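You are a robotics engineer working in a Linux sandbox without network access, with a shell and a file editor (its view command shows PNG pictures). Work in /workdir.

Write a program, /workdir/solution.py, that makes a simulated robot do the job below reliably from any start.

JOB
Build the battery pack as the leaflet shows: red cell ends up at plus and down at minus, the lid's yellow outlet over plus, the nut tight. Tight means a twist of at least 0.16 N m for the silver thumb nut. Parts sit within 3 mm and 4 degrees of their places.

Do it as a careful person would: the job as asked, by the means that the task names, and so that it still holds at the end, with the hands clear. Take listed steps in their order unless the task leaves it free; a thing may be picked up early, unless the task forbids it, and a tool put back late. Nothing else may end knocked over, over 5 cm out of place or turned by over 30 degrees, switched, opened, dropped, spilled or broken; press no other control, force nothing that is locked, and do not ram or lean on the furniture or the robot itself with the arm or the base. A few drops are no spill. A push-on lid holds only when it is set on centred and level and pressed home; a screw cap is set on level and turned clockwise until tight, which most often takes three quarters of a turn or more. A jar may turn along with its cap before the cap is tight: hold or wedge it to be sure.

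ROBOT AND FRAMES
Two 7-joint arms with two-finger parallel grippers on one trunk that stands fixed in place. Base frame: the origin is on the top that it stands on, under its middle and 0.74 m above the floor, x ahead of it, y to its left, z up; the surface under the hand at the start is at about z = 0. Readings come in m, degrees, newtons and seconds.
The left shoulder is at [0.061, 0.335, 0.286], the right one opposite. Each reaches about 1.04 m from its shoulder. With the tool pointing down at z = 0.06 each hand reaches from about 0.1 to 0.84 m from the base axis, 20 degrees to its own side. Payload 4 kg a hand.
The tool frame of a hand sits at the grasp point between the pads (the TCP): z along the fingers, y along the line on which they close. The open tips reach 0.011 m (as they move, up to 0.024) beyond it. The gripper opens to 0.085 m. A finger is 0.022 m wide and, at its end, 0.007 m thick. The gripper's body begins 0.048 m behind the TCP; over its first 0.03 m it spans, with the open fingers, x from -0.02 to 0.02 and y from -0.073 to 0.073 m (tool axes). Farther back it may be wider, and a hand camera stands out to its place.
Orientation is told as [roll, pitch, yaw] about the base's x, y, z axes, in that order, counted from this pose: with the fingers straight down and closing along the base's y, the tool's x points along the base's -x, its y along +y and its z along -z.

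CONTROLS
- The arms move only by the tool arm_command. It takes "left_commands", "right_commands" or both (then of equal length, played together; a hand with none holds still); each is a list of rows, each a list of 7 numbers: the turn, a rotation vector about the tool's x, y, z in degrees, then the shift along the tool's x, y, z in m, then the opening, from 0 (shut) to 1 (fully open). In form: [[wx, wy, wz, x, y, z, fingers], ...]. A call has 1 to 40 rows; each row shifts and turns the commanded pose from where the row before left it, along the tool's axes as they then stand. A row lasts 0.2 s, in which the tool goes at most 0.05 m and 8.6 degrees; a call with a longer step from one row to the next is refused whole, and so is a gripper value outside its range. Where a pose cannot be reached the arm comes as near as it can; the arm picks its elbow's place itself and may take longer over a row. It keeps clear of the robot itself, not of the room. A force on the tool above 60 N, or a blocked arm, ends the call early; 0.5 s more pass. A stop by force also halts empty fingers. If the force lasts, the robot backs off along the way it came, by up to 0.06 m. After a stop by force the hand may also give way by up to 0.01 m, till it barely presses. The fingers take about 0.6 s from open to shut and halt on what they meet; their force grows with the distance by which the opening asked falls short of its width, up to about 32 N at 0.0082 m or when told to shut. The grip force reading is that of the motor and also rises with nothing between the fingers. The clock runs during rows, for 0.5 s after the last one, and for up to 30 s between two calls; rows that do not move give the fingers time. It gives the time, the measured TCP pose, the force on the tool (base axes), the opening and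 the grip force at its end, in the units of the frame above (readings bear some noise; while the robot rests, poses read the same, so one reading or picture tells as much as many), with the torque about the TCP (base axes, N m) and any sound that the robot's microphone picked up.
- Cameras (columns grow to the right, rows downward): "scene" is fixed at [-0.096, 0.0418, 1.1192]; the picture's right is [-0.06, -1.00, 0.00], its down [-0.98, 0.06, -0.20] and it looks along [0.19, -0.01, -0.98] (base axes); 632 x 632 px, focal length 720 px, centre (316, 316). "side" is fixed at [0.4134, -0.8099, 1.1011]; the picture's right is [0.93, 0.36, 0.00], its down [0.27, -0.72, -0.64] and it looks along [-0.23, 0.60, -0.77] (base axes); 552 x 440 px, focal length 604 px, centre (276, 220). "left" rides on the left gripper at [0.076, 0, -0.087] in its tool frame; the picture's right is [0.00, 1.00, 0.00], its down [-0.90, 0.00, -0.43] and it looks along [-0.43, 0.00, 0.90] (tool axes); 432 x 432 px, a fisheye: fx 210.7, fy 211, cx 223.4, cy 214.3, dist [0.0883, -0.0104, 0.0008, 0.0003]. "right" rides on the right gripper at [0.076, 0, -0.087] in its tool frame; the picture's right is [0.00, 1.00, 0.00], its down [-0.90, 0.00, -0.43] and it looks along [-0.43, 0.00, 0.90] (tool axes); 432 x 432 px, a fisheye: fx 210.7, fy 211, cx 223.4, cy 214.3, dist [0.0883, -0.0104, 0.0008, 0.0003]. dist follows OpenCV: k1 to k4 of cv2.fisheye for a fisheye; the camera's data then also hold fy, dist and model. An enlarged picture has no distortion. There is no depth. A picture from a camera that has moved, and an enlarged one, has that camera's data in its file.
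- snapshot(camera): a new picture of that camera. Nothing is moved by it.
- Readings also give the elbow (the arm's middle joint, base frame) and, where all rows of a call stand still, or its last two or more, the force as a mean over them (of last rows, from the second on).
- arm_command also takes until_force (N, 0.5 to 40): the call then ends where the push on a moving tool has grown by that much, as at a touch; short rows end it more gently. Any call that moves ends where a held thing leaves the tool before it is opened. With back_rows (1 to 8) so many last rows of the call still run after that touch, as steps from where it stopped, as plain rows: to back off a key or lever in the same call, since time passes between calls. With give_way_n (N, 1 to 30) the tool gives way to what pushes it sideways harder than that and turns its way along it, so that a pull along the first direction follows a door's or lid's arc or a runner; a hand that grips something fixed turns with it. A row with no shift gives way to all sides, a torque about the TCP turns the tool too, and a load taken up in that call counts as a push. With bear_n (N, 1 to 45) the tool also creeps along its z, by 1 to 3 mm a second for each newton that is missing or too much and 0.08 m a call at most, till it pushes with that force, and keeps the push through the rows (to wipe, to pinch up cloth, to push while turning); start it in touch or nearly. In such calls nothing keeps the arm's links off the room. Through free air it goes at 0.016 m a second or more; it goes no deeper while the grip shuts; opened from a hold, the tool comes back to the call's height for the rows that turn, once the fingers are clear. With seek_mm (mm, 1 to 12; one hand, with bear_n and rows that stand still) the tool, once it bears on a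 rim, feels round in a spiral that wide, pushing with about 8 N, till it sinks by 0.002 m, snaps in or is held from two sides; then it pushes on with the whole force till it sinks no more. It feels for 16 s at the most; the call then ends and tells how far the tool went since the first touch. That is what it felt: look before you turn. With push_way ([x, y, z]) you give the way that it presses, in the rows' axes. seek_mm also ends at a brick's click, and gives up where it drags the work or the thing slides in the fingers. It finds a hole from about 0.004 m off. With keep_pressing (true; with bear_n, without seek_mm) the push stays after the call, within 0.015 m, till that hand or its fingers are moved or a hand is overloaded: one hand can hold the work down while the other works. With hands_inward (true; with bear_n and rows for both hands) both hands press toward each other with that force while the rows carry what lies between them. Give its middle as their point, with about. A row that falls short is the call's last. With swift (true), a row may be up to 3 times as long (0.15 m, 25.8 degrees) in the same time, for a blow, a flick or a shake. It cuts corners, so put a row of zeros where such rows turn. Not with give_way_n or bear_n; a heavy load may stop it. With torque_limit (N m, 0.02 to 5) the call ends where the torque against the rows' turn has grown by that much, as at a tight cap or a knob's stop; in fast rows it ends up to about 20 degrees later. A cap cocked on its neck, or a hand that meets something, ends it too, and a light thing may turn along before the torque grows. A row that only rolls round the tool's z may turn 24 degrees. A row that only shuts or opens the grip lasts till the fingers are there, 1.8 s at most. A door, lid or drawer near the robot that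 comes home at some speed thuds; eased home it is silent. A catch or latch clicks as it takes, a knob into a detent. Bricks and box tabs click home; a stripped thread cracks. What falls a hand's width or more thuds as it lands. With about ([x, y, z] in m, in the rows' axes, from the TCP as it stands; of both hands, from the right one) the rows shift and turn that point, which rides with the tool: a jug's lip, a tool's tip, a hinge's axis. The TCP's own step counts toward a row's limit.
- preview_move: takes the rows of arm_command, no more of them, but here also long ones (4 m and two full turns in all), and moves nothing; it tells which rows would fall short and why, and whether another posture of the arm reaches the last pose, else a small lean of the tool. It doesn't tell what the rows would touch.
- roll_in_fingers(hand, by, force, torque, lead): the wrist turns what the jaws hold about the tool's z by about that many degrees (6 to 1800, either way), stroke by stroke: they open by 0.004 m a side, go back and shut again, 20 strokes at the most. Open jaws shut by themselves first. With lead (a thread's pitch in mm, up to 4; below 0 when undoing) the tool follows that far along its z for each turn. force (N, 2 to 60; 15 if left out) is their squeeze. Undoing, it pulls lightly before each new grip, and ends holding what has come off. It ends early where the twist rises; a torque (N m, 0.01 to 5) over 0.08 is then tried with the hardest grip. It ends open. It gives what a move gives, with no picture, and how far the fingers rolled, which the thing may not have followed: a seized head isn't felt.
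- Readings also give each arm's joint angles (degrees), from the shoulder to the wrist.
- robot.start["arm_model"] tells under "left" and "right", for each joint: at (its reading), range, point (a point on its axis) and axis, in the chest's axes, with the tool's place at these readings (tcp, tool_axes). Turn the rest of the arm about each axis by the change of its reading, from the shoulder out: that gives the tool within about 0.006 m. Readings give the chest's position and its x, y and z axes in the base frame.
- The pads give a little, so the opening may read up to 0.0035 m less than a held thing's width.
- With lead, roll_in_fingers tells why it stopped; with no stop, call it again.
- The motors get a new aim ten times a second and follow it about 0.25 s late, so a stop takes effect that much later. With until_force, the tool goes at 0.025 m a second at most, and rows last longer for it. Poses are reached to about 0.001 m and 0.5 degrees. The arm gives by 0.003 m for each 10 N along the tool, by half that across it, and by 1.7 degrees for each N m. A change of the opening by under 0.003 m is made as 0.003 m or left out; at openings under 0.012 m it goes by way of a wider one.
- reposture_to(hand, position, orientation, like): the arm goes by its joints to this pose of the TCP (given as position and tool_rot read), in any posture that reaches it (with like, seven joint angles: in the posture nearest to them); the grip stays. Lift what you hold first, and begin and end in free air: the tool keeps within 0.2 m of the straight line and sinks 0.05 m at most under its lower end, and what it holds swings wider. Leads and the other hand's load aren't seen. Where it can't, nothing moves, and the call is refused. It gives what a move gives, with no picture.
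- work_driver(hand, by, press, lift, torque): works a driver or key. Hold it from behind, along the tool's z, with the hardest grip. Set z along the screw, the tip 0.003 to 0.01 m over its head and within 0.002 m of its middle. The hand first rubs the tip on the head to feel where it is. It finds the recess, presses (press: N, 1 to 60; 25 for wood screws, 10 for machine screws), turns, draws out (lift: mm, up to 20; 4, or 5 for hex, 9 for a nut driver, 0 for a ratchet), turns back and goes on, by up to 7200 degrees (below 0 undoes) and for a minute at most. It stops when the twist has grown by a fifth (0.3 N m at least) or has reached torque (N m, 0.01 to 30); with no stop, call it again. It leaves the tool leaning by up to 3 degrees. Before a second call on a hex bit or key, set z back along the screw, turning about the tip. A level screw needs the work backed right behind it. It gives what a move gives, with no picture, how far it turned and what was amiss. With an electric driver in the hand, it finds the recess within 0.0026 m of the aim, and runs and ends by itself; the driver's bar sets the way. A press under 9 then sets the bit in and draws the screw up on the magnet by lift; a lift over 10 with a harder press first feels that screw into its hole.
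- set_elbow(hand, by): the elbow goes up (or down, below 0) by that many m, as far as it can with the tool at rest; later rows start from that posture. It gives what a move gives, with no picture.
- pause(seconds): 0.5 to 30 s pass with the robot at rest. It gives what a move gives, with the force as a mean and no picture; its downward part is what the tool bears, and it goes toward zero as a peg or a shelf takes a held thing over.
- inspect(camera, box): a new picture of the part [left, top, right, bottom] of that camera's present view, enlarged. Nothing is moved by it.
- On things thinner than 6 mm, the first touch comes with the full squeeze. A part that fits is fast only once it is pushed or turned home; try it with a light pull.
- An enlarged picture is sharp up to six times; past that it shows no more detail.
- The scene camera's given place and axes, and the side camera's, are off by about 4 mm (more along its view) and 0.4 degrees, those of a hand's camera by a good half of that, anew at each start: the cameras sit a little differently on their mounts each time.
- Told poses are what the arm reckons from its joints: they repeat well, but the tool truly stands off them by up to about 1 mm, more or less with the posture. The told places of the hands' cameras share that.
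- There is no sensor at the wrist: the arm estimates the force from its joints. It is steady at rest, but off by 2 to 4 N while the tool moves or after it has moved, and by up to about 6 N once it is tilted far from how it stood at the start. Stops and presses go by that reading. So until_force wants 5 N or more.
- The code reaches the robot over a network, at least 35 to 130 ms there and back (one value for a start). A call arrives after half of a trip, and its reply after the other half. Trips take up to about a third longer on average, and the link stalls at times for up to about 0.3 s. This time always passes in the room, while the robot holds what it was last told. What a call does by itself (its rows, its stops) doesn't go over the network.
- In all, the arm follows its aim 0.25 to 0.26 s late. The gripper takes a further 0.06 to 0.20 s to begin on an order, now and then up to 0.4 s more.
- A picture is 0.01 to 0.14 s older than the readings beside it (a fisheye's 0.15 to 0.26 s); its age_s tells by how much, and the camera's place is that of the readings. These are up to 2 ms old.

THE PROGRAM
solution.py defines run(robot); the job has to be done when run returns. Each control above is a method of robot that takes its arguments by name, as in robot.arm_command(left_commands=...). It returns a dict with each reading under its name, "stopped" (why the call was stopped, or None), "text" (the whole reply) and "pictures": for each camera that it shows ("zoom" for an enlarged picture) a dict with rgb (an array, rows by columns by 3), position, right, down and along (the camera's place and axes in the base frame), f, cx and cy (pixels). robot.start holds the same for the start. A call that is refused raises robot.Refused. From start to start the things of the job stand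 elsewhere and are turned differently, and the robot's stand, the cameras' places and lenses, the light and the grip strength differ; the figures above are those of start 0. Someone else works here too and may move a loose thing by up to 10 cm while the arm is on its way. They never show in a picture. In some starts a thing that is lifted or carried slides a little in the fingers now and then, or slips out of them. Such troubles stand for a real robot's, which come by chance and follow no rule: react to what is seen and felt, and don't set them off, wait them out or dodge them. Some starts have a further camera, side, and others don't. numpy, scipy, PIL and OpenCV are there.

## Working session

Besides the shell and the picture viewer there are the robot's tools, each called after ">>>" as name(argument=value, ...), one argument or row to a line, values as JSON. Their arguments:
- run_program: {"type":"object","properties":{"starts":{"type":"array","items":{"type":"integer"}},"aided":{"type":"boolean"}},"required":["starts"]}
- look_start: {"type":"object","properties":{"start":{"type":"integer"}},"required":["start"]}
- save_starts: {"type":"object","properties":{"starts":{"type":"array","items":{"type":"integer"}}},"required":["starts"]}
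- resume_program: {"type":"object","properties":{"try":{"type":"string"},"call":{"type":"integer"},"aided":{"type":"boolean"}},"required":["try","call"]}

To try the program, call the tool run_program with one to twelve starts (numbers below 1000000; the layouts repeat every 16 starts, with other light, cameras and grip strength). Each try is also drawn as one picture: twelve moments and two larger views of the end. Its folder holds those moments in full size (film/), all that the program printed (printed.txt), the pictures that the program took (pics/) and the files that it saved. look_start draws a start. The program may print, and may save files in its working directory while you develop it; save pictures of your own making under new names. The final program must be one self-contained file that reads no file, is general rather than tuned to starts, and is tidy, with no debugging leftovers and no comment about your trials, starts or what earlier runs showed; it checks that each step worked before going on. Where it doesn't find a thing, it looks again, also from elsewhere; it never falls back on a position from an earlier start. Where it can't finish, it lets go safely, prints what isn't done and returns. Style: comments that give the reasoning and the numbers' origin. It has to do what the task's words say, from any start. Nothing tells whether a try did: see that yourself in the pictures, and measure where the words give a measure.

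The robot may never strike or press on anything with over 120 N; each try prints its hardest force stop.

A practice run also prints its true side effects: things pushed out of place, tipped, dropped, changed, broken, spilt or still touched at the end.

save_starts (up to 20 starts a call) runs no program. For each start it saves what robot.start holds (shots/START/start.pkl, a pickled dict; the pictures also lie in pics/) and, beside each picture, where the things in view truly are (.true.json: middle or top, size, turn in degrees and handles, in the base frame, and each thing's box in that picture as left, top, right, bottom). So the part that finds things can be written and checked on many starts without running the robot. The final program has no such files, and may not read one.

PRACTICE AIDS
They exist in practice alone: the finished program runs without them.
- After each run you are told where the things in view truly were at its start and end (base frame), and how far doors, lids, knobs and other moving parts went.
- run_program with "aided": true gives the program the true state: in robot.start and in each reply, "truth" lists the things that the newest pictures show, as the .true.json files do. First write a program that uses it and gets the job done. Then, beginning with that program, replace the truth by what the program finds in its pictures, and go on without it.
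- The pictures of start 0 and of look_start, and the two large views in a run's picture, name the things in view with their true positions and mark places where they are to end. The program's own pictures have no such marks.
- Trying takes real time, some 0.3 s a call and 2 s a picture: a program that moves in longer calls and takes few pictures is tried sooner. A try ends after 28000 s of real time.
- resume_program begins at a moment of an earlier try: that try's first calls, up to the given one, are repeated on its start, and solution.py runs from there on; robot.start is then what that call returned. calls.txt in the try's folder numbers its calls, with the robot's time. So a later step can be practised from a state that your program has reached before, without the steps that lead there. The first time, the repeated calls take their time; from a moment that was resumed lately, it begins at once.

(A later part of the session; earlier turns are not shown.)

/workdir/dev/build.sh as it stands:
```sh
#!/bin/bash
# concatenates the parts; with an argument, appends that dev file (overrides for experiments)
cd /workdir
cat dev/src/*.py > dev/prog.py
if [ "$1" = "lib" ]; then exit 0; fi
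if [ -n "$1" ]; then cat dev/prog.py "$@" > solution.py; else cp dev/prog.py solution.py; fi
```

```bash
cd /workdir; cp -r dev/src dev/src_v5a; dev/build.sh; cat dev/src/20_vision.py
```

```text
# -------------------------------------------------------------------- vision


def over(value, level, width):
    """A soft test of value > level."""
    return np.clip((value - level) / width + 0.5, 0, 1)


def colour_maps(rgb):
    """How well each pixel agrees with each of COLOURS.

    The log ratios u = red / green and v = blue / green hardly change with the
    light. They are near (1.2, -0.1) for red, (0.65, -0.65) orange, (-0.7, -0.6)
    green, (-0.6, 0.3) the spacer, (-0.2, 0.1) the mat, (0.1, -1.2) yellow and
    (0.15, -0.3) wood; the limits lie about halfway between neighbours. Glare
    pales red and blue, and so does shade with blue, so there the limits ease.
    """
    red, green, blue = np.moveaxis(np.log(rgb + 10), -1, 0)
    u, v, level = red - green, blue - green, rgb.max(axis=-1)
    neutral = over(v - u, -0.26, 0.14) * over(u - v, -0.2, 0.14) * over(u + v, -0.25, 0.2) * over(-u, -0.25, 0.2)
    maps = dict(
        red=over(u + (level - 180).clip(0) / 250, 0.5, 0.3) * over(u + 1.8 * v, 0.15, 0.4),
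        green=over(-u, 0.2, 0.2) * over(-v, 0.15, 0.2),
        blue=over(v - u, np.interp(level, (40, 120, 200), (0.42, 0.62, 0.33)), 0.2) * over(v, 0.08, 0.1),
        yellow=over(-v, 0.65, 0.3) * over(-u, -0.32, 0.15) * over(u, -0.15, 0.1) * over(level, 90, 40),
        orange=over(u, 0.42, 0.15) * over(-u - 1.8 * v, -0.15, 0.4),
        black=over(-level, -90, 50),
        grey=neutral * over(-level, -175, 50),   # the black lid, also in glare
        silver=neutral * over(level, 85, 50),
        white=neutral * over(level, 125, 60),
        wood=over(u - v, 0.25, 0.14) * over(-u, -0.45, 0.15) * over(u, 0.02, 0.08))
    return np.stack([maps[name] for name in COLOURS]).astype(np.float32)


def blurred(image, sigma):
    return cv2.GaussianBlur(image, (0, 0), sigma)


def camera_frame(picture):
    axes = np.array([picture["right"], picture["down"], picture["along"]]).T
    return pose(picture["position"], Rotation.from_matrix(axes).as_matrix())


class View:
    """A pinhole picture and its camera; `focus` is the point whose distance sets the scale."""

    def __init__(self, picture, focus, mount=np.eye(4), gains=(1, 1, 1), blinds=()):
        self.rgb, self.focus = np.float32(picture["rgb"]) * np.float32(gains), np.asarray(focus, float)
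        self.frame = camera_frame(picture) @ mount
        self.lens = np.array([[picture["f"], 0, picture["cx"]], [0, picture["f"], picture["cy"]], [0, 0, 1]])
        self.eye = self.frame[:3, 3]
        self.pixel = (self.focus - self.eye) @ self.frame[:3, 2] / picture["f"]   # metres
        self.tones = blurred(np.log(self.rgb + 25), 0.8)
        # Pixels that the robot itself covers, and those at the border, tell nothing.
        self.shown = np.zeros(self.rgb.shape[:2], np.uint8)
        self.shown[2:-2, 2:-2] = 1
        self.layers = {}
        for points in blinds:
            self.hide(points)

    def hide(self, points):
        """Leaves out what lies behind the convex body with these corners."""
        cv2.fillConvexPoly(self.shown, cv2.convexHull(self.project(points).astype(np.int32)), 0)
        self.layers.clear()

    def matrix(self, mount=np.eye(4)):
        return self.lens @ inv(self.frame @ mount)[:3]

    def project(self, points, mount=np.eye(4)):
        matrix = self.matrix(mount)
        image = np.atleast_2d(points) @ matrix[:, :3].T + matrix[:, 3]
        return image[:, :2] / np.maximum(image[:, 2:], 0.005)

    def shows(self, points):
        height, width = self.shown.shape
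        u, v = np.rint(np.clip(self.project(points), 0, [width - 1, height - 1])).astype(int).T
        return self.shown[v, u] > 0

    def at_height(self, pixel, z):
        ray = self.frame[:3, :3] @ inv(self.lens) @ [*pixel, 1]
        return self.eye + ray * (z - self.eye[2]) / min(ray[2], -1e-3)

    def match(self, thing):
        return self.layer(thing.model.grain).rate(thing.model, thing.pose[None], thing.floor)[0]

    def colour(self, name, points):
        layer = self.layer(0.001)
        index, _ = layer.locate(layer.matrix[None], points)
        return layer.colours[COLOURS.index(name)].take(index).mean()

    def balance(self, shell):
        """The gains that make the shell's top the slightly warm white that it is."""
        spots = SHELL.spots[SHELL.spots[:, 7] == COLOURS.index("white"), :3]
        pixels = np.float32(self.project(carried(shell.pose, spots)))
        samples = cv2.remap(self.rgb, pixels[None], None, cv2.INTER_NEAREST)[0]
        white = samples[samples[:, 2] >= np.median(samples[:, 2])].mean(0) + 1
        return np.clip(np.array([1.02, 1, 0.95]) * white[1] / white, 0.85, 1.18)

    def layer(self, grain, smear=0.0):
        """The colour maps and the edge field, at `grain` metres a pixel if the picture is finer."""
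        if (grain, smear) not in self.layers:
            self.layers[grain, smear] = Layer(self, min(1.0, self.pixel / grain), smear)
        return self.layers[grain, smear]


class Layer:
    """A view made ready for rating many poses at once."""

    def __init__(self, view, scale, smear):
        size = max(8, round(view.rgb.shape[1] * scale)), max(8, round(view.rgb.shape[0] * scale))
        rgb = cv2.resize(view.rgb, size, interpolation=cv2.INTER_AREA)
        sx, sy = size[0] / view.rgb.shape[1], size[1] / view.rgb.shape[0]
        self.shrink = np.array([[sx, 0, (sx - 1) / 2], [0, sy, (sy - 1) / 2], [0, 0, 1]])
        self.matrix, self.eye, self.size = self.shrink @ view.matrix(), view.eye, size
        self.pixel = view.pixel / sx
        self.shown = cv2.resize(view.shown, size, interpolation=cv2.INTER_NEAREST).astype(np.float32)
        self.shown[[0, -1]] = self.shown[:, [0, -1]] = 0
        self.colours = colour_maps(rgb)
        # Edges are kept as vectors of twice their angle, so that either polarity
        # counts alike, and level off with contrast, so that faint ones count too.
        tones = blurred(np.log(rgb + 25), 0.6)
        gx, gy = (cv2.Sobel(tones, cv2.CV_32F, *order, scale=1 / 8) for order in ((1, 0), (0, 1)))
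        field = np.stack([(gy * gy - gx * gx).mean(-1), (-2 * gx * gy).mean(-1)])
        self.field = field / ((gx * gx + gy * gy).mean(-1) + 0.035 ** 2)
        if smear:
            sigma = smear / self.pixel
            self.colours = np.stack([blurred(plane, sigma) for plane in self.colours])
            self.field = np.stack([blurred(plane, sigma) for plane in self.field]) * float(np.hypot(1, sigma / 1.5))

    def locate(self, matrices, points):
        """Flat pixel indices of the points under each matrix, and their homogeneous places."""
        image = matrices[..., :3] @ points.T + matrices[..., 3:]
        depth = np.maximum(image[:, 2], 0.005)
        u = np.clip(image[:, 0] / depth + 0.5, 0, self.size[0] - 1).astype(np.intp)
        v = np.clip(image[:, 1] / depth + 0.5, 0, self.size[1] - 1).astype(np.intp)
        return v * self.size[0] + u, image

    def rate(self, model, poses, floor=-1.0, thin=1):
        """Agreement, 0 to 1, of the model's colours and edges with the picture at each pose."""
        poses = facing(model, poses, self.eye).astype(np.float32)
        matrices = self.matrix.astype(np.float32) @ poses
        eye = np.einsum("nji,nj->ni", poses[:, :3, :3], self.eye.astype(np.float32) - poses[:, :3, 3])

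        def frontal(points, normals):
            return (eye @ normals.T - (points * normals).sum(1)) / norm(eye, axis=1, keepdims=True)

        def mean(points, index, weight, value):
            # What is hidden is mostly forgiven, up to about half of the whole.
            weight = weight * (poses[:, 2, :3] @ points.T + poses[:, 2, 3:] > floor)
            seen = weight * self.shown.take(index)
            whole = weight.sum(1) + 1e-12
            return (seen * value).sum(1) / np.maximum(0.75 * seen.sum(1) + 0.25 * whole, 0.65 * whole)

        spots = model.spots[::thin].astype(np.float32)
        index, _ = self.locate(matrices, spots[:, :3])
        value = self.colours.take(index + spots[:, 7].astype(np.intp) * self.shown.size)
        cosine = np.maximum(frontal(spots[:, :3], spots[:, 3:6]), 0)
        weight = spots[:, 6] * cosine
        if model is NUT:   # polished metal is only sure to be bright where it mirrors the ceiling
            up = poses[:, 2, :3]
            rising = 2 * cosine * (up @ spots[:, 3:6].T) - (up * unit(eye)).sum(1, keepdims=True)
            weight = weight * np.clip(0.5 + 2 * rising, 0.1, 1)
        colour = mean(spots[:, :3], index, weight, value)

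        edges = model.edges[::thin].astype(np.float32)
        points = edges[:, :3]
        index, image = self.locate(matrices, points)
        along = matrices[..., :3] @ edges[:, 3:6].T
        du, dv = ((along[:, i] * image[:, 2] - image[:, i] * along[:, 2]) for i in (0, 1))
        length = du * du + dv * dv + 1e-12
        value = (self.field[0].take(index) * (du * du - dv * dv) + self.field[1].take(index) * 2 * du * dv) / length
        one, other = frontal(points, edges[:, 6:9]) > 0, frontal(points, edges[:, 9:12]) > 0
        # On the outline, where only one face shows, the model's colour has to end.
        beyond, _ = self.locate(matrices, points + model.spacing * unit(edges[:, 6:9] + edges[:, 9:12]))
        value = value - 0.7 * (one != other) * self.colours[COLOURS.index(model.keys[0])].take(beyond)
        outline = mean(points, index, (one | other) * edges[:, 12] * np.sqrt(length), value)
        return colour * (0.2 + 0.8 * outline)

    def seeds(self, model, most):
        """Pixels of the view at which the model's key colours stand out on its scale."""
        key = self.colours[[COLOURS.index(name) for name in model.keys]].max(0) * self.shown
        size = model.high - model.low
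        sigma = 0.25 * np.sqrt(size.max() * np.median(size)) / self.pixel
        contrast = blurred(key, sigma) - blurred(key, 2.5 * sigma)
        span = 2 * int(0.7 * sigma) + 3
        v, u = np.nonzero((contrast >= cv2.dilate(contrast, np.ones((span, span)))) & (contrast > 0.03))
        order = np.argsort(-contrast[v, u])[:most]
        return (np.c_[u, v, np.ones(len(u))][order] @ inv(self.shrink).T)[:, :2]


def facing(model, poses, eye):
    """The poses, with a round model rolled to face the camera."""
    if not model.is_round:
        return poses
    axis, toward = poses[..., :3, 2], eye - poses[..., :3, 3]
    side = unit(np.cross(axis, toward + 1e-7 * X))
    return pose(poses[..., :3, 3], np.stack([np.cross(side, axis), side, axis], axis=-1))


def resting(up):
    """A rotation that makes the direction `up` point up."""
    return turn(X, 180) if up[2] < -0.9999 else swing(up, Z)


def search(view, thing, spread, axes=np.eye(3), grounded=False):
    """The best pose near the thing's; `spread` is the doubt in its three shifts and turns.

    A cloud of guesses is rated, and the next cloud is drawn more narrowly
    round the best few. In a wide search the first clouds are rated on a
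    smeared copy of the picture, where a near miss still counts. A grounded
    guess is lowered till it touches the table.
    """
    model, spread = thing.model, np.array(spread, float)
    random = np.random.default_rng(0)
    any_way, wide = spread[5] >= 180, spread[0] > 0.005
    count = 200 if not spread[3:].any() else 1200 if wide and not model.is_round else 600
    guesses = random.normal(0, spread, (count, 6))
    guesses[0] = 0
    width = np.minimum(spread, 30) / 2.5
    for rank in range(7):
        poses = nudged(thing.pose, guesses, axes)
        if grounded:
            poses[:, 2, 3] = -(poses[:, 2, :3] @ model.edges[:, :3].T).min(1)
        layer = view.layer(model.grain, smear=2 * model.grain * (wide and rank < 3))
        match = layer.rate(model, poses, thing.floor, thin=3 if rank < 4 else 1)
        order = np.argsort(-match)
        if rank == 3 and match[order[0]] < 0.12:
            break
        best = guesses[order[:max(2, 20 - 4 * rank)]]
        fresh = best[random.integers(len(best), size=count // (3 if rank < 3 else 6))]
        guesses = np.vstack([best, fresh + random.normal(0, width, fresh.shape)])
        if any_way and not model.is_round:
            # A long part also fits fairly well end for end, or a hole further along.
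            slide = np.r_[poses[order[0], :2, 0], np.zeros(4)] * spread[0]
            guesses = np.vstack([guesses, best + [0, 0, 0, 0, 0, 180],
                                 best[0] + np.outer(np.linspace(-4, 4, 61), slide)])
        width = width * 0.6
    return Thing(model, poses[order[0]], match[order[0]], thing.floor)


def inside(thing, point, margin=0.0):
    """Whether the point lies over or under a level thing's outline."""
    local = carried(inv(thing.pose), point)[:2]
    return np.all(local > thing.model.low[:2] - margin) and np.all(local < thing.model.high[:2] + margin)


def distinct(things):
    """The best of each group of matches that claim the same room."""
    kept = []
    for thing in sorted(things, key=lambda t: -t.match):
        if not any(clash(thing, other) for other in kept):
            kept.append(thing)
    return kept


def spine(thing):
    """Points along a thing's longest axis."""
    size = thing.model.high - thing.model.low
    return carried(thing.pose, np.outer(np.linspace(-0.4, 0.4, 9), size * (size == size.max())))


def clash(a, b):
    if a.model is b.model is LEAFLET:
        return apart(a.pose, b.pose) < 0.35
    gaps = norm(spine(a)[:, None] - spine(b)[None], axis=2)
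    return gaps.min() < (0.017 if a.model is b.model else 0.011) or apart(a.pose, b.pose) < 0.012


def detect(view, model, supports=(), expected=(), most=12):
    """Matches of the model in the view, best first.

    Each seed is tried in every way that the model can rest, on the table and
    on or in those `supports` (thing, height of its top, depth of its holes)
    that lie under it.
    """
    size = (model.high - model.low).max()
    found = []
    layer = view.layer(model.grain)
    seeds = [*layer.seeds(model, most), *(view.project(place)[0] for place in expected)]
    if model is RACK:   # it is the colour of the table, but the cells in it stand out
        seeds += [*layer.seeds(CELL, 5)]
    if model is LID:    # shadows are as dark, but its outlet stands out
        seeds += [*layer.seeds(OUTLET, 2)]
    for pixel in seeds:
        trials = []
        for (up, height), (holder, top, depth) in itertools.product(model.rests, [(None, 0, 0), *supports]):
            sunk = model is CELL and up[2] != 0 and depth > 0
            place = view.at_height(pixel, height + top - sunk * depth)
            if holder is None or inside(holder, place, 0.02):
                start = Thing(model, pose(place, resting(up)), floor=top if sunk else -1)
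                any_way = not (model.is_round and abs(up[2]) == 1)
                trial = search(view, start, (0.15 * size, 0.15 * size, 0, 0, 0, 180 * any_way))
                if (inside(holder, trial.place) if holder else
                        not any(inside(other, trial.place, -0.003) for other, _, _ in supports)):
                    trials.append(trial)
        # From afar a nut looks much the same however it lies; the usual way goes first.
        found += sorted(trials, key=lambda t: -t.match - 0.05 * (abs(t.up[2]) > 0.99))[:1]
    return distinct(found)


def detect_leaflets(view, shell):
    """Leaflets stand behind the work and face the robot; arms and wall are as white, so no seeds."""
    (up, height), = LEAFLET.rests
    guesses = [Thing(LEAFLET, pose([shell.place[0] + 0.27, shell.place[1] + dy, height], turn(Z, -90) @ resting(up)))
               for dy in np.arange(-0.8, 0.81, 0.1)]
    return distinct([search(view, guess, (0.05, 0.05, 0, 0, 0, 8)) for guess in guesses])


def find_edges(view, model, at, reach, floor, mount):
    """The model's visible edge points, the picture's edges within `reach` of them, and their normals."""
    points, tangents = carried(at, model.edges[:, :3]), model.edges[:, 3:6] @ at[:3, :3].T
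    toward = unit(view.eye - points)
    frontal = np.maximum(*[(model.edges[:, i:i + 3] @ at[:3, :3].T * toward).sum(1) for i in (6, 9)])
    keep = ((frontal > 0.02) & (points[:, 2] > floor) & view.shows(points)
            & (norm(np.cross(tangents, toward), axis=1) > 0.15))
    if not keep.any():
        return np.empty((0, 3)), np.empty((0, 2)), np.empty((0, 2))
    pixels = view.project(points[keep], mount)
    along = unit(view.project(points[keep] + 1e-4 * tangents[keep], mount) - pixels)
    across = along[:, ::-1] * [1, -1]
    reach = max(reach / view.pixel, 1.5)
    offsets = np.arange(-reach - 1.5, reach + 1.6, 0.5)
    profile = 0
    for slide in (-1.5, 0, 1.5):
        line = (pixels + slide * along)[:, None] + offsets[:, None] * across[:, None]
        profile = profile + cv2.remap(view.tones, line.astype(np.float32), None, cv2.INTER_CUBIC) / 3
    slope, offsets = norm(profile[:, 4:] - profile[:, :-4], axis=2), offsets[2:-2]
    # Of several edges the strong and near one is taken; a parabola gives its exact place.
    peak = (slope[:, 1:-1] >= slope[:, :-2]) & (slope[:, 1:-1] > slope[:, 2:]) & (slope[:, 1:-1] > 0.06)
    worth = peak * np.sqrt(slope[:, 1:-1]) * np.exp(-(offsets[1:-1] / reach) ** 2)
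    index, rows = worth.argmax(1) + 1, np.arange(len(pixels))
    a, b, c = (slope[rows, index + i] for i in (-1, 0, 1))
    offset = offsets[index] + 0.25 * (a - c) / np.minimum(a - 2 * b + c, -1e-9)
    good = worth.max(1) > 0
    return model.edges[keep, :3][good], (pixels + offset[:, None] * across)[good], across[good]


def snugness(view, thing):
    """How many of the thing's edge points lie within about 0.25 mm of an edge in the picture."""
    at = facing(thing.model, thing.pose, view.eye)
    points, pixels, across = find_edges(view, thing.model, at, 0.0005, thing.floor, np.eye(4))
    error = ((view.project(carried(at, points)) - pixels) * across).sum(1) * view.pixel
    return np.exp(-(error / 0.00025) ** 2).sum()


def fit(thing, views, doubt, axes=np.eye(3), mount_doubt=np.zeros(6), reach=0.003, guides=()):
    """The thing moved till its edges lie on those of the pictures, and the camera's correction.

    `doubt` tells how far it may be off in each of the three shifts and turns,
    in `axes`; `mount_doubt` the same for the camera on its mount. Where the views
    disagree at first, `guides` gives the pose at which each one shows the thing.
    """
    model, doubts = thing.model, np.r_[doubt, mount_doubt]
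    free = doubts > 0
    start = facing(model, thing.pose, views[0].eye)

    def unpack(values):
        step = np.zeros(12)
        step[free] = values * doubts[free]
        return nudged(start, step[:6], axes), nudged(np.eye(4), step[6:])

    def misfit(values, found, noise):
        at, mount = unpack(values)
        parts = [values]
        for view, (points, pixels, across) in zip(views, found):
            # Edge errors are mostly shared, so that a picture counts as some 20
            # measurements; Cauchy's loss mutes the edges of other things.
            error = ((view.project(carried(at, points), mount) - pixels) * across).sum(1)
            error = error / max(noise / view.pixel, 0.4)
            parts.append(np.sign(error) * np.sqrt(np.log1p(error ** 2) * 20 / max(len(error), 20)))
        return np.concatenate(parts)

    values = np.zeros(free.sum())
    for window in np.geomspace(reach, reach / 4, 4):
        at, mount = unpack(values)
        found = [find_edges(view, model, guide, window, thing.floor, mount)
                 for view, guide in zip(views, guides or [at] * len(views))]
        values = least_squares(misfit, values, args=(found, 0.003 if guides else window / 5), max_nfev=8).x
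        guides = ()
    at, mount = unpack(values)
    return Thing(model, at, thing.match, thing.floor), mount


class Camera:
    """A fixed camera, or that of a hand."""

    def __init__(self, robot, name, blinds, arm=None):
        self.robot, self.name, self.blinds, self.arm = robot, name, blinds, arm
        self.data = robot.start["pictures"][name]
        self.frame = camera_frame(self.data)
        if arm:
            self.frame = inv(arm.tool) @ self.frame
        self.mount, self.gains = np.eye(4), np.ones(3)   # corrections, found at the shell

    def look(self, focus, half):
        """An enlarged view of what lies within `half` of the focus, or None if that is out of sight."""
        data = self.data
        x, y, z = carried(inv(self.arm.tool @ self.frame if self.arm else self.frame), focus)
        off_axis = np.arctan2(np.hypot(x, y), z)
        radius = np.tan(min(off_axis, 1.5))
        if data.get("model") == "fisheye":
            radius = off_axis * (1 + np.polyval([*data["dist"][::-1], 0], off_axis ** 2))
        middle = np.array([data["cx"], data["cy"]]) + data["f"] * radius * unit(np.array([x, y]))
        size = np.array(data["rgb"].shape[1::-1])
        span = min(2 * data["f"] * np.arctan(half / norm([x, y, z])), size.min())
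        if np.any(abs(middle - size / 2) > size / 2 + span / 4):
            return None
        corner = np.clip(middle - span / 2, 0, size - span)
        return self.enlarged([*corner, *(corner + span)], focus)

    def look_wide(self):
        """All that a fixed camera sees."""
        along = self.frame[:3, 2]
        focus = self.frame[:3, 3] - along * self.frame[2, 3] / min(along[2], -0.2)
        return self.enlarged([0, 0, *self.data["rgb"].shape[1::-1]], focus)

    def enlarged(self, box, focus):
        picture = self.robot.inspect(camera=self.name, box=[int(edge) for edge in box])["pictures"]["zoom"]
        if self.arm:   # its told place can be 1 mm off that of the tool, which is what the hand is steered by
            picture = dict(picture, position=carried(self.arm.tool, self.frame[:3, 3]))
        return View(picture, focus, self.mount, self.gains, self.blinds())
```

```bash
cd /workdir; ls runs | tail -20; grep -E "STEP|PLAN|SETBACK|ADAPT|held|seat v|refined|turn_nut|no way|REFUSED|text:|set_in|stop:" runs/044_start14/log.txt | cut -c1-260 | head -150
```

```text
034_start110
034_start111
034_start112
034_start113
034_start114
036_start105
037_start114
038_start105
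038_start114
039_start114
040_start114
041_start114
042_start114
043_start114
043_start13
043_start42
043_start7
044_start14
044_start3
044_start9
[  0.0 c0 r  0] STEP filled [] loose 
[  0.0 c1 r  1]   no way right [ 452.9 -528.   327. ] -> [293.1 -96.7 355.6] [45.  2. -0. 95. -0. 83. -0.]
[ 19.5 c11 r 17] STEP filled [] loose s0.94(68,-739,5) l0.69(326,-704,6) c0.88(236,-429,40) c0.87(311,-497,34) c0.87(296,-368,34) c0.84(239,-291,40) n0.98(274,-567,10)
[ 54.7 c24 r 27] STEP filled [] loose s0.94(68,-739,5) l0.69(326,-704,6) c0.88(236,-429,40) c0.87(311,-497,34) c0.87(296,-368,34) c0.84(239,-291,40) n0.98(274,-567,10)
[ 65.4 c26 r 32]   no way left [293.1 563.3 355.7] -> [ 296.9 -449.9  123.9] [73. 60.  0. 50. -0. 41.  2.]
[ 76.7 c32 r 36]  refined v11 cell m0.77 [ 313.4 -500.4   34.9] up[0. 0. 1.] b52.2 | true [0.311, -0.5, 0.035] tilt 0 yaw -155.0
[ 76.7 c34 r 37] PLAN left cell left=1 pick yaw -113 lean 55 tw 83 z 57.4 -> [ 379.1 -279.6   35. ] yaw -30 lean 55 tw 150
[108.4 c51 r 47]  held v13 cell m0.71 d[0.5 0.3 3.5] turn[ 0.  -2.7 -0.1] [ 400.9 -234.5  140.4] | true [0.398, -0.233, 0.143] tilt 0 yaw -67.0
[108.4 c51 r 47] ADAPTED left cell left=1 pick yaw -113 lean 55 tw 83 z 57.4 -> [ 379.1 -279.6   35. ] yaw -90 lean 55 tw -155
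[134.6 c58 r 59]   stop: row 12 (left hand): the force 's line, as far alon [0.3796, -0.2697, 0.0584] F [-4.0, 2.2, 5.8] T [0.38, -0.35, 0.54] w 0.0209
[140.4 c58 r 59]  set_in True off [ 0.8 -0.2 -2.5]
[141.8 c59 r 59] STEP filled [] loose s0.94(68,-739,5) l0.69(326,-704,6) c0.88(236,-429,40) c0.87(296,-368,34) c0.84(239,-291,40) n0.88(277,-568,10) c1.00(379,-280,32)
[146.8 c62 r 61]   stop: stopped (left hand): the force on the tool passed  [0.2935, -0.563, 0.3553] F [-0.6, 0.1, -0.5] T [-0.1, -0.02, -0.03] w 0.0853
[149.0 c62 r 61] SETBACK the left arm was stopped: stopped (left hand): the force on the tool passed its limit at 63 N (the readings are from after the stop); the commanded pose is now the measured one
[149.0 c63 r 62]   stop: stopped (left hand): the force on the tool passed  [0.2942, -0.5624, 0.3552] F [-0.3, 0.2, -0.3] T [-0.05, -0.03, -0.02] w 0.0853
[150.4 c63 r 62] SETBACK the left arm was stopped: stopped (left hand): the force on the tool passed its limit at 69 N (the readings are from after the stop); the commanded pose is now the measured one
[150.4 c63 r 62] STEP filled [] loose s0.94(68,-739,5) l0.69(326,-704,6) c0.88(236,-429,40) c0.87(296,-368,34) c0.84(239,-291,40) n0.88(277,-568,10) c1.00(379,-280,32)
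[150.4 c64 r 63]   stop: stopped (left hand): the force on the tool passed  [0.2939, -0.5628, 0.355] F [-0.5, -0.4, -1.0] T [0.11, 0.03, 0.0] w 0.0853
[152.3 c64 r 63] SETBACK the left arm was stopped: stopped (left hand): the force on the tool passed its limit at 67 N (the readings are from after the stop); the commanded pose is now the measured one
[152.3 c65 r 63]   stop: stopped (left hand): the force on the tool passed  [0.2939, -0.563, 0.355] F [-0.8, 1.1, 0.2] T [-0.2, -0.02, -0.06] w 0.0853
[153.9 c65 r 63] SETBACK the left arm was stopped: stopped (left hand): the force on the tool passed its limit at 67 N (the readings are from after the stop); the commanded pose is now the measured one
[153.9 c65 r 63] STEP filled [] loose s0.94(68,-739,5) l0.69(326,-704,6) c0.88(236,-429,40) c0.87(296,-368,34) c0.84(239,-291,40) n0.88(277,-568,10) c1.00(379,-280,32)
[153.9 c66 r 64]   stop: stopped (left hand): the force on the tool passed  [0.294, -0.5629, 0.355] F [-0.8, 0.7, -0.7] T [-0.13, -0.11, 0.02] w 0.0853
[155.6 c66 r 64] SETBACK the left arm was stopped: stopped (left hand): the force on the tool passed its limit at 67 N (the readings are from after the stop); the commanded pose is now the measured one
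[155.6 c67 r 64]   stop: stopped (left hand): the force on the tool passed  [0.2946, -0.5623, 0.3549] F [0.3, 1.3, 0.5] T [-0.19, 0.17, 0.07] w 0.0853
[157.0 c67 r 64] SETBACK the left arm was stopped: stopped (left hand): the force on the tool passed its limit at 74 N (the readings are from after the stop); the commanded pose is now the measured one
[157.0 c67 r 64] STEP filled [] loose s0.94(68,-739,5) l0.69(326,-704,6) c0.88(236,-429,40) c0.87(296,-368,34) c0.84(239,-291,40) n0.88(277,-568,10) c1.00(379,-280,32)
[157.0 c68 r 65]   stop: stopped (left hand): the force on the tool passed  [0.2944, -0.5625, 0.3549] F [0.2, 0.8, 0.5] T [-0.34, 0.04, -0.18] w 0.0853
[158.8 c68 r 65] SETBACK the left arm was stopped: stopped (left hand): the force on the tool passed its limit at 60 N (the readings are from after the stop); the commanded pose is now the measured one
[158.8 c69 r 65]   stop: stopped (left hand): the force on the tool passed  [0.2949, -0.562, 0.3549] F [0.5, 0.7, 0.0] T [-0.1, 0.01, -0.06] w 0.0853
[160.1 c69 r 65] SETBACK the left arm was stopped: stopped (left hand): the force on the tool passed its limit at 60 N (the readings are from after the stop); the commanded pose is now the measured one
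[160.1 c69 r 65] STEP filled [] loose s0.94(68,-739,5) l0.69(326,-704,6) c0.88(236,-429,40) c0.87(296,-368,34) c0.84(239,-291,40) n0.88(277,-568,10) c1.00(379,-280,32)
[160.1 c70 r 66]   stop: stopped (left hand): the force on the tool passed  [0.2947, -0.5621, 0.3549] F [0.4, 0.7, 0.3] T [0.01, 0.06, -0.11] w 0.0853
[161.8 c70 r 66] SETBACK the left arm was stopped: stopped (left hand): the force on the tool passed its limit at 60 N (the readings are from after the stop); the commanded pose is now the measured one
[172.9 c76 r 69]  seat v14 cell h=None m0.00 | true [0.237, -0.433, 0.041] tilt 180 yaw 88.0
[172.9 c76 r 69]  seat v14 cell h=None m0.00 | true [0.237, -0.433, 0.041] tilt 180 yaw 88.0
[172.9 c76 r 69]  seat v14 cell h=None m0.00 | true [0.237, -0.433, 0.041] tilt 180 yaw 88.0
[172.9 c76 r 69]  seat v14 cell h=None m0.00 | true [0.237, -0.433, 0.041] tilt 180 yaw 88.0
[181.5 c81 r 75] STEP filled [] loose c0.88(236,-429,40) c0.87(296,-368,34) c0.84(239,-291,40) c1.00(379,-280,32) s0.94(68,-739,5) l0.70(325,-703,6) n0.98(274,-567,10)
[190.8 c84 r 78]  refined v16 cell m0.79 [ 379.2 -275.6   35. ] up[0. 0. 1.] b-59.1 | true [0.379, -0.275, 0.035] tilt 0 yaw -127.0
[190.8 c86 r 79] PLAN right cell left=0 pick yaw -119 lean 0 tw 51 z 62.3 -> [ 199.1 -597.1   43. ] yaw 90 lean 0 tw -28
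[208.3 c95 r 83]   stop: row 4 (right hand): the held thing left the tool;  [0.3786, -0.2753, 0.1258] F [-0.7, 1.2, 3.1] T [-0.21, -0.09, -0.1] w 0.0
[209.5 c95 r 83] SETBACK the cell slipped out of the fingers
[220.2 c102 r 86]  seat v18 cell h=None m0.00 | true [0.237, -0.433, 0.041] tilt 180 yaw 88.0
[220.2 c102 r 86]  seat v18 cell h=None m0.02 | true [0.237, -0.433, 0.041] tilt 180 yaw 88.0
[220.2 c102 r 86]  seat v18 cell h=None m0.00 | true [0.237, -0.433, 0.041] tilt 180 yaw 88.0
[220.2 c102 r 86]  seat v18 cell h=None m0.00 | true [0.237, -0.433, 0.041] tilt 180 yaw 88.0
[230.3 c108 r 97] STEP filled [] loose s0.94(68,-739,5) l0.70(325,-703,6) c0.88(236,-429,40) c0.87(296,-368,34) c0.85(379,-273,34) c0.83(240,-291,40) l0.53(269,-353,14) n0.98(274,-567,10)
[241.4 c111 r100]  refined v21 cell m0.80 [ 297.6 -371.2   35. ] up[0. 0. 1.] b27.7 | true [0.298, -0.371, 0.035] tilt 0 yaw -147.0
[241.4 c113 r100] PLAN right cell left=0 pick yaw -167 lean 6 tw 15 z 62.2 -> [ 199.1 -597.1   43. ] yaw 90 lean 6 tw -21
[254.4 c122 r104]   stop: row 7 (right hand): the held thing left the tool;  [0.2986, -0.3711, 0.1705] F [-0.6, 0.7, 0.8] T [-0.09, 0.01, 0.01] w 0.0
[254.4 c122 r104]   text: heard: thud
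[256.5 c122 r104] SETBACK the cell slipped out of the fingers
[265.5 c128 r107]  seat v23 cell h=None m0.00 | true [0.237, -0.433, 0.041] tilt 180 yaw 88.0
[265.5 c128 r107]  seat v23 cell h=None m0.00 | true [0.237, -0.433, 0.041] tilt 180 yaw 88.0
[265.5 c128 r107]  seat v23 cell h=None m0.00 | true [0.237, -0.433, 0.041] tilt 180 yaw 88.0
[265.5 c128 r107]  seat v23 cell h=None m0.00 | true [0.237, -0.433, 0.041] tilt 180 yaw 88.0
[274.1 c133 r114] STEP filled [] loose c0.85(379,-273,34) c0.83(240,-291,40) c0.49(237,-431,41) c0.62(336,-421,10) s0.94(68,-739,5) l0.71(326,-703,6) n0.98(274,-567,10)
[284.3 c136 r117]  refined v25 cell m0.78 [ 380.5 -277.3   35. ] up[0. 0. 1.] b90.1 | true [0.38, -0.277, 0.035] tilt 0 yaw -127.0
[284.3 c138 r117] PLAN right cell left=0 pick yaw 165 lean 0 tw -24 z 62.3 -> [ 199.1 -597.1   43. ] yaw 90 lean 0 tw -28
[310.1 c151 r125]  held v27 cell m0.68 d[-0.1  0.   0. ] turn[-0.1 -0.1  0. ] [ 153.1 -577.9  142.9] | true [0.153, -0.578, 0.143] tilt 0 yaw 168.0
[313.0 c154 r128]   stop: row 11 (right hand): the force 's line, as far alo [0.1996, -0.5981, 0.0707] F [0.4, 0.2, 1.5] T [-0.02, 0.01, -0.05] w 0.0209
[317.9 c154 r128]  set_in True off [ 0.5 -0.7  0.1]
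[325.0 c160 r130]  seat v28 cell h=-0.6 m0.75 | true [0.2, -0.598, 0.043] tilt 0 yaw 167.0
[325.0 c160 r130] STEP filled [2] loose c0.83(240,-291,40) c0.49(237,-431,41) c0.62(336,-421,10) s0.94(68,-739,5) l0.71(326,-703,6) n0.98(274,-567,10)
[331.9 c164 r133]  refined v29 cell m0.80 [ 241.6 -294.5   41. ] up[-0.  0. -1.] b18.1 | true [0.242, -0.295, 0.041] tilt 180 yaw 88.0
[331.9 c166 r133] PLAN right cell left=0 pick yaw -167 lean 12 tw 1 z 68.0 -> [ 199.2 -562.1   43. ] yaw 90 lean 12 tw -18
[344.1 c175 r137]   stop: row 4 (right hand): the held thing left the tool;  [0.2445, -0.2937, 0.1323] F [1.3, 1.4, 0.2] T [-0.26, 0.17, -0.14] w 0.0
[345.4 c175 r137] SETBACK the cell slipped out of the fingers
[355.2 c181 r140]  seat v31 cell h=None m0.00 | true [0.2, -0.598, 0.043] tilt 0 yaw 167.0
[355.2 c181 r140]  seat v31 cell h=None m0.00 | true [0.2, -0.598, 0.043] tilt 0 yaw 167.0
[355.2 c181 r140]  seat v31 cell h=None m0.00 | true [0.2, -0.598, 0.043] tilt 0 yaw 167.0
[363.9 c187 r150] STEP filled [2] loose s0.94(68,-739,5) l0.69(326,-703,6) c0.88(236,-429,40) c0.84(336,-420,10) c0.84(239,-291,40) l0.52(269,-363,14) n0.98(275,-567,10)
[377.6 c191 r154]  refined v34 cell m0.84 [ 237.3 -432.5   41. ] up[-0.01 -0.   -1.  ] b-31.3 | true [0.237, -0.433, 0.041] tilt 180 yaw 88.0
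[377.6 c193 r154] PLAN right cell left=0 pick yaw 151 lean 6 tw 1 z 68.2 -> [ 199.2 -562.1   43. ] yaw 90 lean 6 tw -23
[395.6 c205 r162]  held v36 cell m0.71 d[-0.3  0.1 -0.1] turn[-0.2  0.1  0. ] [ 152.8 -542.9  143.2] | true [0.153, -0.543, 0.143] tilt 179 yaw 28.0
[398.3 c208 r164]   stop: row 11 (right hand): the force 's line, as far alo [0.1994, -0.5629, 0.0711] F [-0.8, 1.0, 1.7] T [-0.07, 0.05, 0.06] w 0.0211
[403.4 c208 r164]  set_in True off [ 0.2 -0.1  0. ]
[411.1 c214 r166]  seat v37 cell h=-0.5 m0.54 | true [0.2, -0.563, 0.043] tilt 180 yaw 28.0
[411.1 c214 r166] STEP filled [1, 2] loose s0.94(68,-739,5) l0.69(326,-703,6) c0.84(239,-291,40) l0.39(269,-363,14) n0.98(275,-567,10) c0.43(336,-423,10)
[417.7 c218 r170]  refined v38 cell m0.81 [ 241.2 -294.8   41. ] up[-0.01 -0.   -1.  ] b18.6 | true [0.241, -0.295, 0.041] tilt 180 yaw 98.0
[417.7 c220 r170] PLAN right cell left=0 pick yaw -163 lean 12 tw 3 z 68.0 -> [ 199.  -621.6   43. ] yaw 90 lean 12 tw -16
[439.1 c233 r177]  held v40 cell m0.73 d[0.4 0.1 2.1] turn[-0.1  0.   0. ] [ 152.3 -602.   140.5] | true [0.153, -0.602, 0.14] tilt 179 yaw -11.0
[442.8 c237 r181]   stop: row 11 (right hand): the force 's line, as far alo [0.1993, -0.6234, 0.0724] F [-0.3, 1.4, 1.7] T [-0.28, 0.01, -0.01] w 0.0209
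[447.7 c237 r181]  set_in True off [0.3 0.1 0.3]
[455.6 c243 r184]  seat v41 cell h=0.3 m0.83 | true [0.2, -0.622, 0.043] tilt 180 yaw -11.0
[455.6 c243 r184] STEP filled [1, 2, 3] loose s0.94(68,-739,5) l0.69(326,-703,6) n0.98(275,-567,10) c0.43(336,-423,10) l0.51(274,-335,14)
[460.2 c246 r186]  refined v42 cell m0.80 [ 336.7 -423.3   10.5] up[1. 0. 0.] b36.1 | true [0.337, -0.423, 0.011] tilt 90 yaw -144.0
[460.2 c248 r187] PLAN right cell left=1 pick yaw 126 lean 25 tw -13 z 27.8 -> [ 199.1 -779.6   35. ] yaw 150 lean 65 tw 9
[476.3 c258 r192]   stop: row 5 (right hand): the held thing left the tool;  [0.3392, -0.4279, 0.1089] F [0.0, 0.0, -0.2] T [0.01, 0.22, -0.05] w 0.0
[477.7 c258 r192] SETBACK the cell slipped out of the fingers
[486.1 c264 r195]  seat v44 cell h=None m0.00 | true [0.2, -0.562, 0.043] tilt 180 yaw 28.0
[494.6 c269 r201] STEP filled [1, 2, 3] loose l0.51(274,-335,14) c0.69(315,-427,10) s0.94(68,-739,5) l0.70(325,-703,6) n0.98(274,-567,10)
[503.8 c273 r204]  refined v46 cell m0.80 [ 316.  -429.5   10.5] up[1.   0.02 0.  ] b37.8 | true [0.316, -0.429, 0.011] tilt 90 yaw 38.0
[503.8 c275 r206] PLAN right cell left=1 pick yaw 128 lean 35 tw -9 z 27.4 -> [ 199.1 -839.6   35. ] yaw 90 lean 55 tw -7
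[518.2 c283 r209] SETBACK the cell is no longer where it was
[526.0 c288 r212]  seat v48 cell h=None m0.01 | true [0.2, -0.562, 0.043] tilt 180 yaw 28.0
[533.4 c292 r217] STEP filled [1, 2, 3] loose l0.38(274,-335,14) c0.85(376,-496,10) s0.94(68,-739,5) l0.69(325,-703,6) n0.98(274,-567,10)
[543.1 c296 r221]  refined v50 cell m0.78 [ 375.8 -499.2   10.5] up[1.   0.02 0.  ] b38.5 | true [0.376, -0.499, 0.011] tilt 90 yaw 38.0
[543.1 c298 r223] PLAN right cell left=1 pick yaw 132 lean 29 tw 11 z 33.0 -> [ 199.1 -839.6   35. ] yaw 120 lean 65 tw 15
[560.4 c309 r229]   stop: row 5 (right hand): the held thing left the tool;  [0.3623, -0.4929, 0.104] F [-1.7, 1.3, -0.1] T [-0.24, 0.0, 0.1] w 0.0
[561.8 c309 r229] SETBACK the cell slipped out of the fingers
[570.3 c315 r232]  seat v52 cell h=None m0.01 | true [0.2, -0.562, 0.043] tilt 180 yaw 28.0
[577.8 c319 r238] STEP filled [1, 2, 3] loose l0.38(274,-335,14) c0.84(385,-486,10) s0.94(68,-739,5) l0.70(325,-703,6) n0.98(274,-567,10)
[587.2 c323 r242]  refined v54 cell m0.78 [ 384.2 -489.4   10.5] up[1.   0.02 0.  ] b42.1 | true [0.385, -0.489, 0.011] tilt 90 yaw -138.0
[587.2 c325 r242] PLAN right cell left=2 pick yaw 132 lean 0 tw -23 z 25.3 -> [ 239.1 -839.6   10.5] yaw 120 lean 0 tw 11
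[607.9 c338 r250]  held v56 cell m0.69 d[0.2 0.  0. ] turn[0.  0.1 0.3] [ 285.4 -820.8  118.1] | true [0.285, -0.821, 0.118] tilt 90 yaw -151.0
[607.9 c338 r251] ADAPTED right cell left=1 pick yaw 132 lean 0 tw -23 z 25.3 -> [ 219.1 -779.6   10.5] yaw 30 lean 0 tw -82
[616.5 c341 r256]   stop: row 12 (right hand): the force 's line, as far alo [0.2356, -0.7708, 0.026] F [0.2, 0.6, -0.4] T [-0.21, -0.08, -0.06] w 0.0209
[622.0 c341 r256]  set_in True off [ 0.3 -0.5  0.2]
[623.4 c342 r256] STEP filled [1, 2, 3] loose l0.38(274,-335,14) s0.94(68,-739,5) l0.70(325,-703,6) n0.98(274,-567,10) c1.00(219,-780,10)
[638.5 c347 r261]  refined v57 cell m0.76 [ 217.1 -774.8   10.5] up[1.   0.03 0.  ] b-60.3 | true [0.217, -0.775, 0.011] tilt 90 yaw -60.0
[638.5 c349 r262] PLAN right cell left=0 pick yaw -150 lean 65 tw 151 z 21.8 -> [ 199.3 -537.6   43. ] yaw 90 lean 25 tw -12
[660.3 c363 r268]   REFUSED reposture_to it found no way there; nothing moved {'hand': 'right', 'position': [0.15307767690420748, -0.5683199331104959, 0.15379284127954823], 'orientation': [-6.3611093629270335e-15, -25.000000000363674, 89.74826316812624], 'like
[671.1 c367 r273]  held v59 cell m0.64 d[-0.  -0.1 -0.1] turn[-0.  -0.2  0. ] [ 153.5 -556.7  142.9] | true [0.153, -0.557, 0.143] tilt 0 yaw 100.0
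[673.9 c370 r276]   stop: row 9 (right hand): the force 's line, as far alon [0.1993, -0.5487, 0.0775] F [0.7, -0.8, 1.0] T [-0.01, 0.21, 0.13] w 0.0209
[678.0 c371 r278]   stop: row 2 (right hand): it sank and bears again, or is [0.1997, -0.5477, 0.06] F [0.0, -0.3, 2.3] T [-0.2, -0.19, 0.12] w 0.0209
[678.0 c371 r278]   text: the right tool went since the first touch: [0.0, 0.0011, -0.0148]
[683.0 c371 r278]  set_in False off [0.5 1.5 6.2]
[687.4 c375 r282]  held v60 None
[690.1 c378 r284]  held v61 None
[693.2 c381 r286]  held v62 None
[696.3 c384 r288]  held v63 None
[696.3 c384 r289] ADAPTED right cell left=1 pick yaw -150 lean 65 tw 151 z 21.8 -> [ 219.1 -779.6   35. ] yaw 60 lean 25 tw -30
[702.9 c388 r295]   stop: row 11 (right hand): the force 's line, as far alo [0.2129, -0.7895, 0.0571] F [-1.3, 1.0, 0.1] T [-0.01, -0.13, 0.02] w 0.0209
[707.8 c388 r295]  set_in False off [-0.4  0.1 11.3]
[712.5 c392 r298]  held v64 cell m0.49 d[ 5.1  0.7 -2.9] turn[-0.3 -0.8  0.1] [ 234.8 -738.7  143.3] | true [0.238, -0.734, 0.142] tilt 0 yaw 71.0
[712.5 c392 r299] ADAPTED right cell left=1 pick yaw -150 lean 65 tw 151 z 21.8 -> [ 199.1 -779.6   35. ] yaw 90 lean 25 tw -11
[717.1 c395 r303]   stop: row 9 (right hand): the force 's line, as far alon [0.2001, -0.7854, 0.0813] F [-2.0, 0.7, -0.9] T [-0.03, -0.19, -0.01] w 0.0209
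[721.1 c395 r303]  set_in False off [ 0.4 -0.2 35.9]
[725.1 c399 r305]  held v65 cell m0.44 d[ 0.3 -0.  -0. ] turn[-0.1 -0.   0. ] [ 153.  -799.3  142.9] | true [0.154, -0.794, 0.141] tilt 1 yaw 101.0
[725.1 c399 r306] ADAPTED right cell left=1 pick yaw -150 lean 65 tw 151 z 21.8 -> [ 239.1 -839.6   35. ] yaw 180 lean 25 tw 46
[732.7 c403 r312]   stop: row 12 (right hand): the force 's line, as far alo [0.2439, -0.8395, 0.0504] F [-0.3, 1.2, -0.4] T [-0.29, -0.01, 0.09] w 0.0209
[738.0 c403 r312]  set_in False off [-0.5 -0.3  5. ]
[742.7 c407 r314]  held v66 cell m0.35 d[ 0.2 -0.2  0. ] turn[ 0.2 -0.1 -0.1] [ 285.9 -858.4  143. ] | true [0.28, -0.858, 0.142] tilt 1 yaw -169.0
[742.7 c407 r315] ADAPTED right cell left=1 pick yaw -150 lean 65 tw 151 z 21.8 -> [ 239.1 -839.6   35. ] yaw 90 lean 25 tw -14
[750.6 c411 r321]   stop: row 12 (right hand): the force 's line, as far alo [0.2404, -0.8449, 0.0484] F [-0.6, -0.2, 0.4] T [-0.08, 0.12, 0.06] w 0.0209
[756.0 c411 r321]  set_in True off [ 1.  -0.1  2.9]
[757.3 c412 r321] STEP filled [1, 2, 3] loose l0.38(274,-335,14) s0.94(68,-739,5) l0.70(325,-703,6) n0.98(274,-567,10) c1.00(240,-839,37)
[767.6 c417 r324]  refined v67 cell m0.70 [ 240.6 -834.1   35. ] up[0. 0. 1.] b0.4 | true [0.24, -0.835, 0.035] tilt 0 yaw 101.0
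[767.6 c419 r325] PLAN right cell left=0 pick yaw 75 lean 0 tw -34 z 62.3 -> [ 199.3 -537.6   43. ] yaw 90 lean 0 tw -34
[788.9 c430 r331]   stop: stopped (right hand): the held thing left the tool [0.1771, -0.5805, 0.1837] F [-1.0, 1.4, 0.5] T [-0.15, -0.11, -0.14] w 0.0
[788.9 c430 r331]   text: heard: thud
[790.6 c430 r331] SETBACK the cell slipped out of the fingers
[797.1 c435 r333]  seat v69 cell h=None m0.00 | true [0.28, -0.602, 0.011] tilt 90 yaw 91.0
[805.4 c440 r338] STEP filled [1, 2, 3] loose l0.38(274,-335,14) c0.87(279,-601,10) c0.69(190,-835,34) c0.65(241,-857,34) s0.94(68,-739,5) l0.71(325,-703,6) n0.98(274,-567,10)
[815.8 c444 r342]  refined v71 cell m0.79 [ 279.6 -602.1   10.5] up[1.   0.01 0.  ] b90.4 | true [0.28, -0.602, 0.011] tilt 90 yaw 91.0
[815.8 c446 r342] PLAN right cell left=1 pick yaw -175 lean 38 tw 38 z 32.6 -> [ 219.1 -839.6   35. ] yaw 90 lean 55 tw -8
[843.8 c461 r350]   stop: stopped (right hand): the held thing left the tool [0.2895, -0.8376, 0.1382] F [1.7, 0.2, -1.0] T [-0.09, 0.08, -0.43] w 0.0
[843.8 c461 r350]   text: heard: thud
```

```bash
cd /workdir; ls runs/044_start14 | head -20; ls runs/044_start14/film; sed -n 55,68p runs/044_start14/calls.txt | cut -c1-420; grep -h "set_in False" runs/0[2-4]*/log.txt | wc -l; grep -h "set_in True" runs/0[2-4]*/log.txt | wc -l; for f in runs/0[2-4]*/log.txt; do grep -B12 "set_in False" $f | grep -E "set_in False|held v" | cut -c1-130 | sed "s|^|$(dirname $f | sed 's/runs.//') |"; done | head -90
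```

```text
calls.txt
film
film.png
log.txt
pics
printed.txt
solution.py
start0.pkl
state_0.pkl
state_1009.pkl
state_1029.pkl
state_1051.pkl
state_1076.pkl
state_108.pkl
state_1097.pkl
state_11.pkl
state_1119.pkl
state_1140.pkl
state_1162.pkl
state_1182.pkl
00_0s.png
01_53s.png
02_140s.png
03_223s.png
04_439s.png
05_671s.png
06_923s.png
07_1139s.png
08_1563s.png
09_1926s.png
10_2493s.png
11_2717s.png
55 125.4 s reposture_to
56 133.2 s reposture_to
57 134.6 s arm_command
58 140.4 s arm_command
59 141.8 s arm_command
60 144.1 s arm_command
61 146.8 s reposture_to
62 149.0 s reposture_to
63 150.4 s reposture_to
64 152.3 s reposture_to
65 153.9 s reposture_to
66 155.6 s reposture_to
67 157.0 s reposture_to
68 158.8 s reposture_to
15
261
020_start11 [338.3 c185 r158]  held v38 spacer m0.77 d[ 0.3 -1.5 -0. ] turn[-0.   0.2  0. ] [349.4 -61.4 113.8] | true [0.347, -0.061, 0.114] 
020_start11 [361.4 c189 r170]  set_in False off [-1.   0.1  4. ]
026_start22 [164.3 c91 r 91]  held v21 cell m0.72 d[0.2 0.1 3.3] turn[-0.2 -0.1 -0. ] [ 294.6 -590.3  139.1] | true [0.295, -0.591, 0.14] tilt
026_start22 [190.5 c96 r104]  set_in False off [ 0.6 -0.1  4. ]
043_start114 [432.0 c248 r167]  held v47 lid m0.37 d[-0.1  0.3 -0.1] turn[ 0.  -0.2  0. ] [252.7 -60.5 114.8] | true [0.253, -0.06, 0.119] tilt
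043_start114 [454.6 c252 r182]  set_in False off [-1.3  0.   3.1]
043_start114 [459.4 c257 r184]  held v48 lid m0.35 d[ 0.6 -0.3  0.2] turn[0.  0.1 0. ] [253.2 -60.8 115.1] | true [0.253, -0.06, 0.116] tilt 0 
043_start114 [481.9 c261 r198]  set_in False off [1.4 0.2 5.6]
043_start13 [330.4 c195 r126]  held v37 lid m0.31 d[ 0.5 -0.7 -1.1] turn[-0.   0.4  0. ] [ 253.  -100.5  116.4] | true [0.253, -0.099, 0.116] 
043_start13 [352.7 c199 r142]  set_in False off [0.2 0.6 4.6]
043_start13 [357.4 c204 r144]  held v38 lid m0.28 d[-0.   0.  -0.1] turn[ 0. -0. -0.] [251.9 -99.6 115.4] | true [0.252, -0.098, 0.115] tilt 0
043_start13 [379.7 c208 r160]  set_in False off [-0.5  0.6  4.9]
043_start13 [384.4 c213 r163]  held v39 lid m0.29 d[-0.   0.  -0.1] turn[-0. -0.  0.] [ 252.  -100.2  115.3] | true [0.252, -0.099, 0.115] til
043_start13 [406.8 c217 r178]  set_in False off [-0.8  0.3  5. ]
043_start13 [411.4 c222 r181]  held v40 lid m0.29 d[-0.1  0.  -0.1] turn[-0.  -0.1  0. ] [ 252.3 -100.   115.3] | true [0.252, -0.099, 0.115] 
043_start13 [421.6 c225 r185]  set_in False off [-0.1 -0.3  4.7]
044_start14 [671.1 c367 r273]  held v59 cell m0.64 d[-0.  -0.1 -0.1] turn[-0.  -0.2  0. ] [ 153.5 -556.7  142.9] | true [0.153, -0.557, 0.143]
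044_start14 [683.0 c371 r278]  set_in False off [0.5 1.5 6.2]
044_start14 [687.4 c375 r282]  held v60 None
044_start14 [690.1 c378 r284]  held v61 None
044_start14 [693.2 c381 r286]  held v62 None
044_start14 [696.3 c384 r288]  held v63 None
044_start14 [707.8 c388 r295]  set_in False off [-0.4  0.1 11.3]
044_start14 [712.5 c392 r298]  held v64 cell m0.49 d[ 5.1  0.7 -2.9] turn[-0.3 -0.8  0.1] [ 234.8 -738.7  143.3] | true [0.238, -0.734, 0.142]
044_start14 [721.1 c395 r303]  set_in False off [ 0.4 -0.2 35.9]
044_start14 [725.1 c399 r305]  held v65 cell m0.44 d[ 0.3 -0.  -0. ] turn[-0.1 -0.   0. ] [ 153.  -799.3  142.9] | true [0.154, -0.794, 0.141]
044_start14 [738.0 c403 r312]  set_in False off [-0.5 -0.3  5. ]
044_start14 [2595.1 c1395 r965]  held v205 cell m0.40 d[-0.2  0.1 -0.1] turn[ 0.1 -0.3  0.1] [ 105.3 -848.9  118.5] | true [0.105, -0.849, 0.1
044_start14 [2611.2 c1400 r972]  set_in False off [-0.5  0.2 29.6]
044_start14 [2615.3 c1404 r975]  held v206 cell m0.52 d[-0.2  0.  -0.1] turn[-0.1  0.6 -0.1] [ 139.7 -733.7  118.6] | true [0.14, -0.733, 0.11
044_start14 [2630.7 c1409 r983]  set_in False off [ 0.6 -0.2 54.3]
044_start14 [2634.8 c1413 r985]  held v207 cell m0.47 d[-0.1 -0.2 -0.1] turn[0.  0.1 0. ] [ 165.1 -749.2  118.2] | true [0.165, -0.749, 0.117]
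044_start14 [2641.8 c1416 r989]  set_in False off [ 0.3 -1.  72.5]
```

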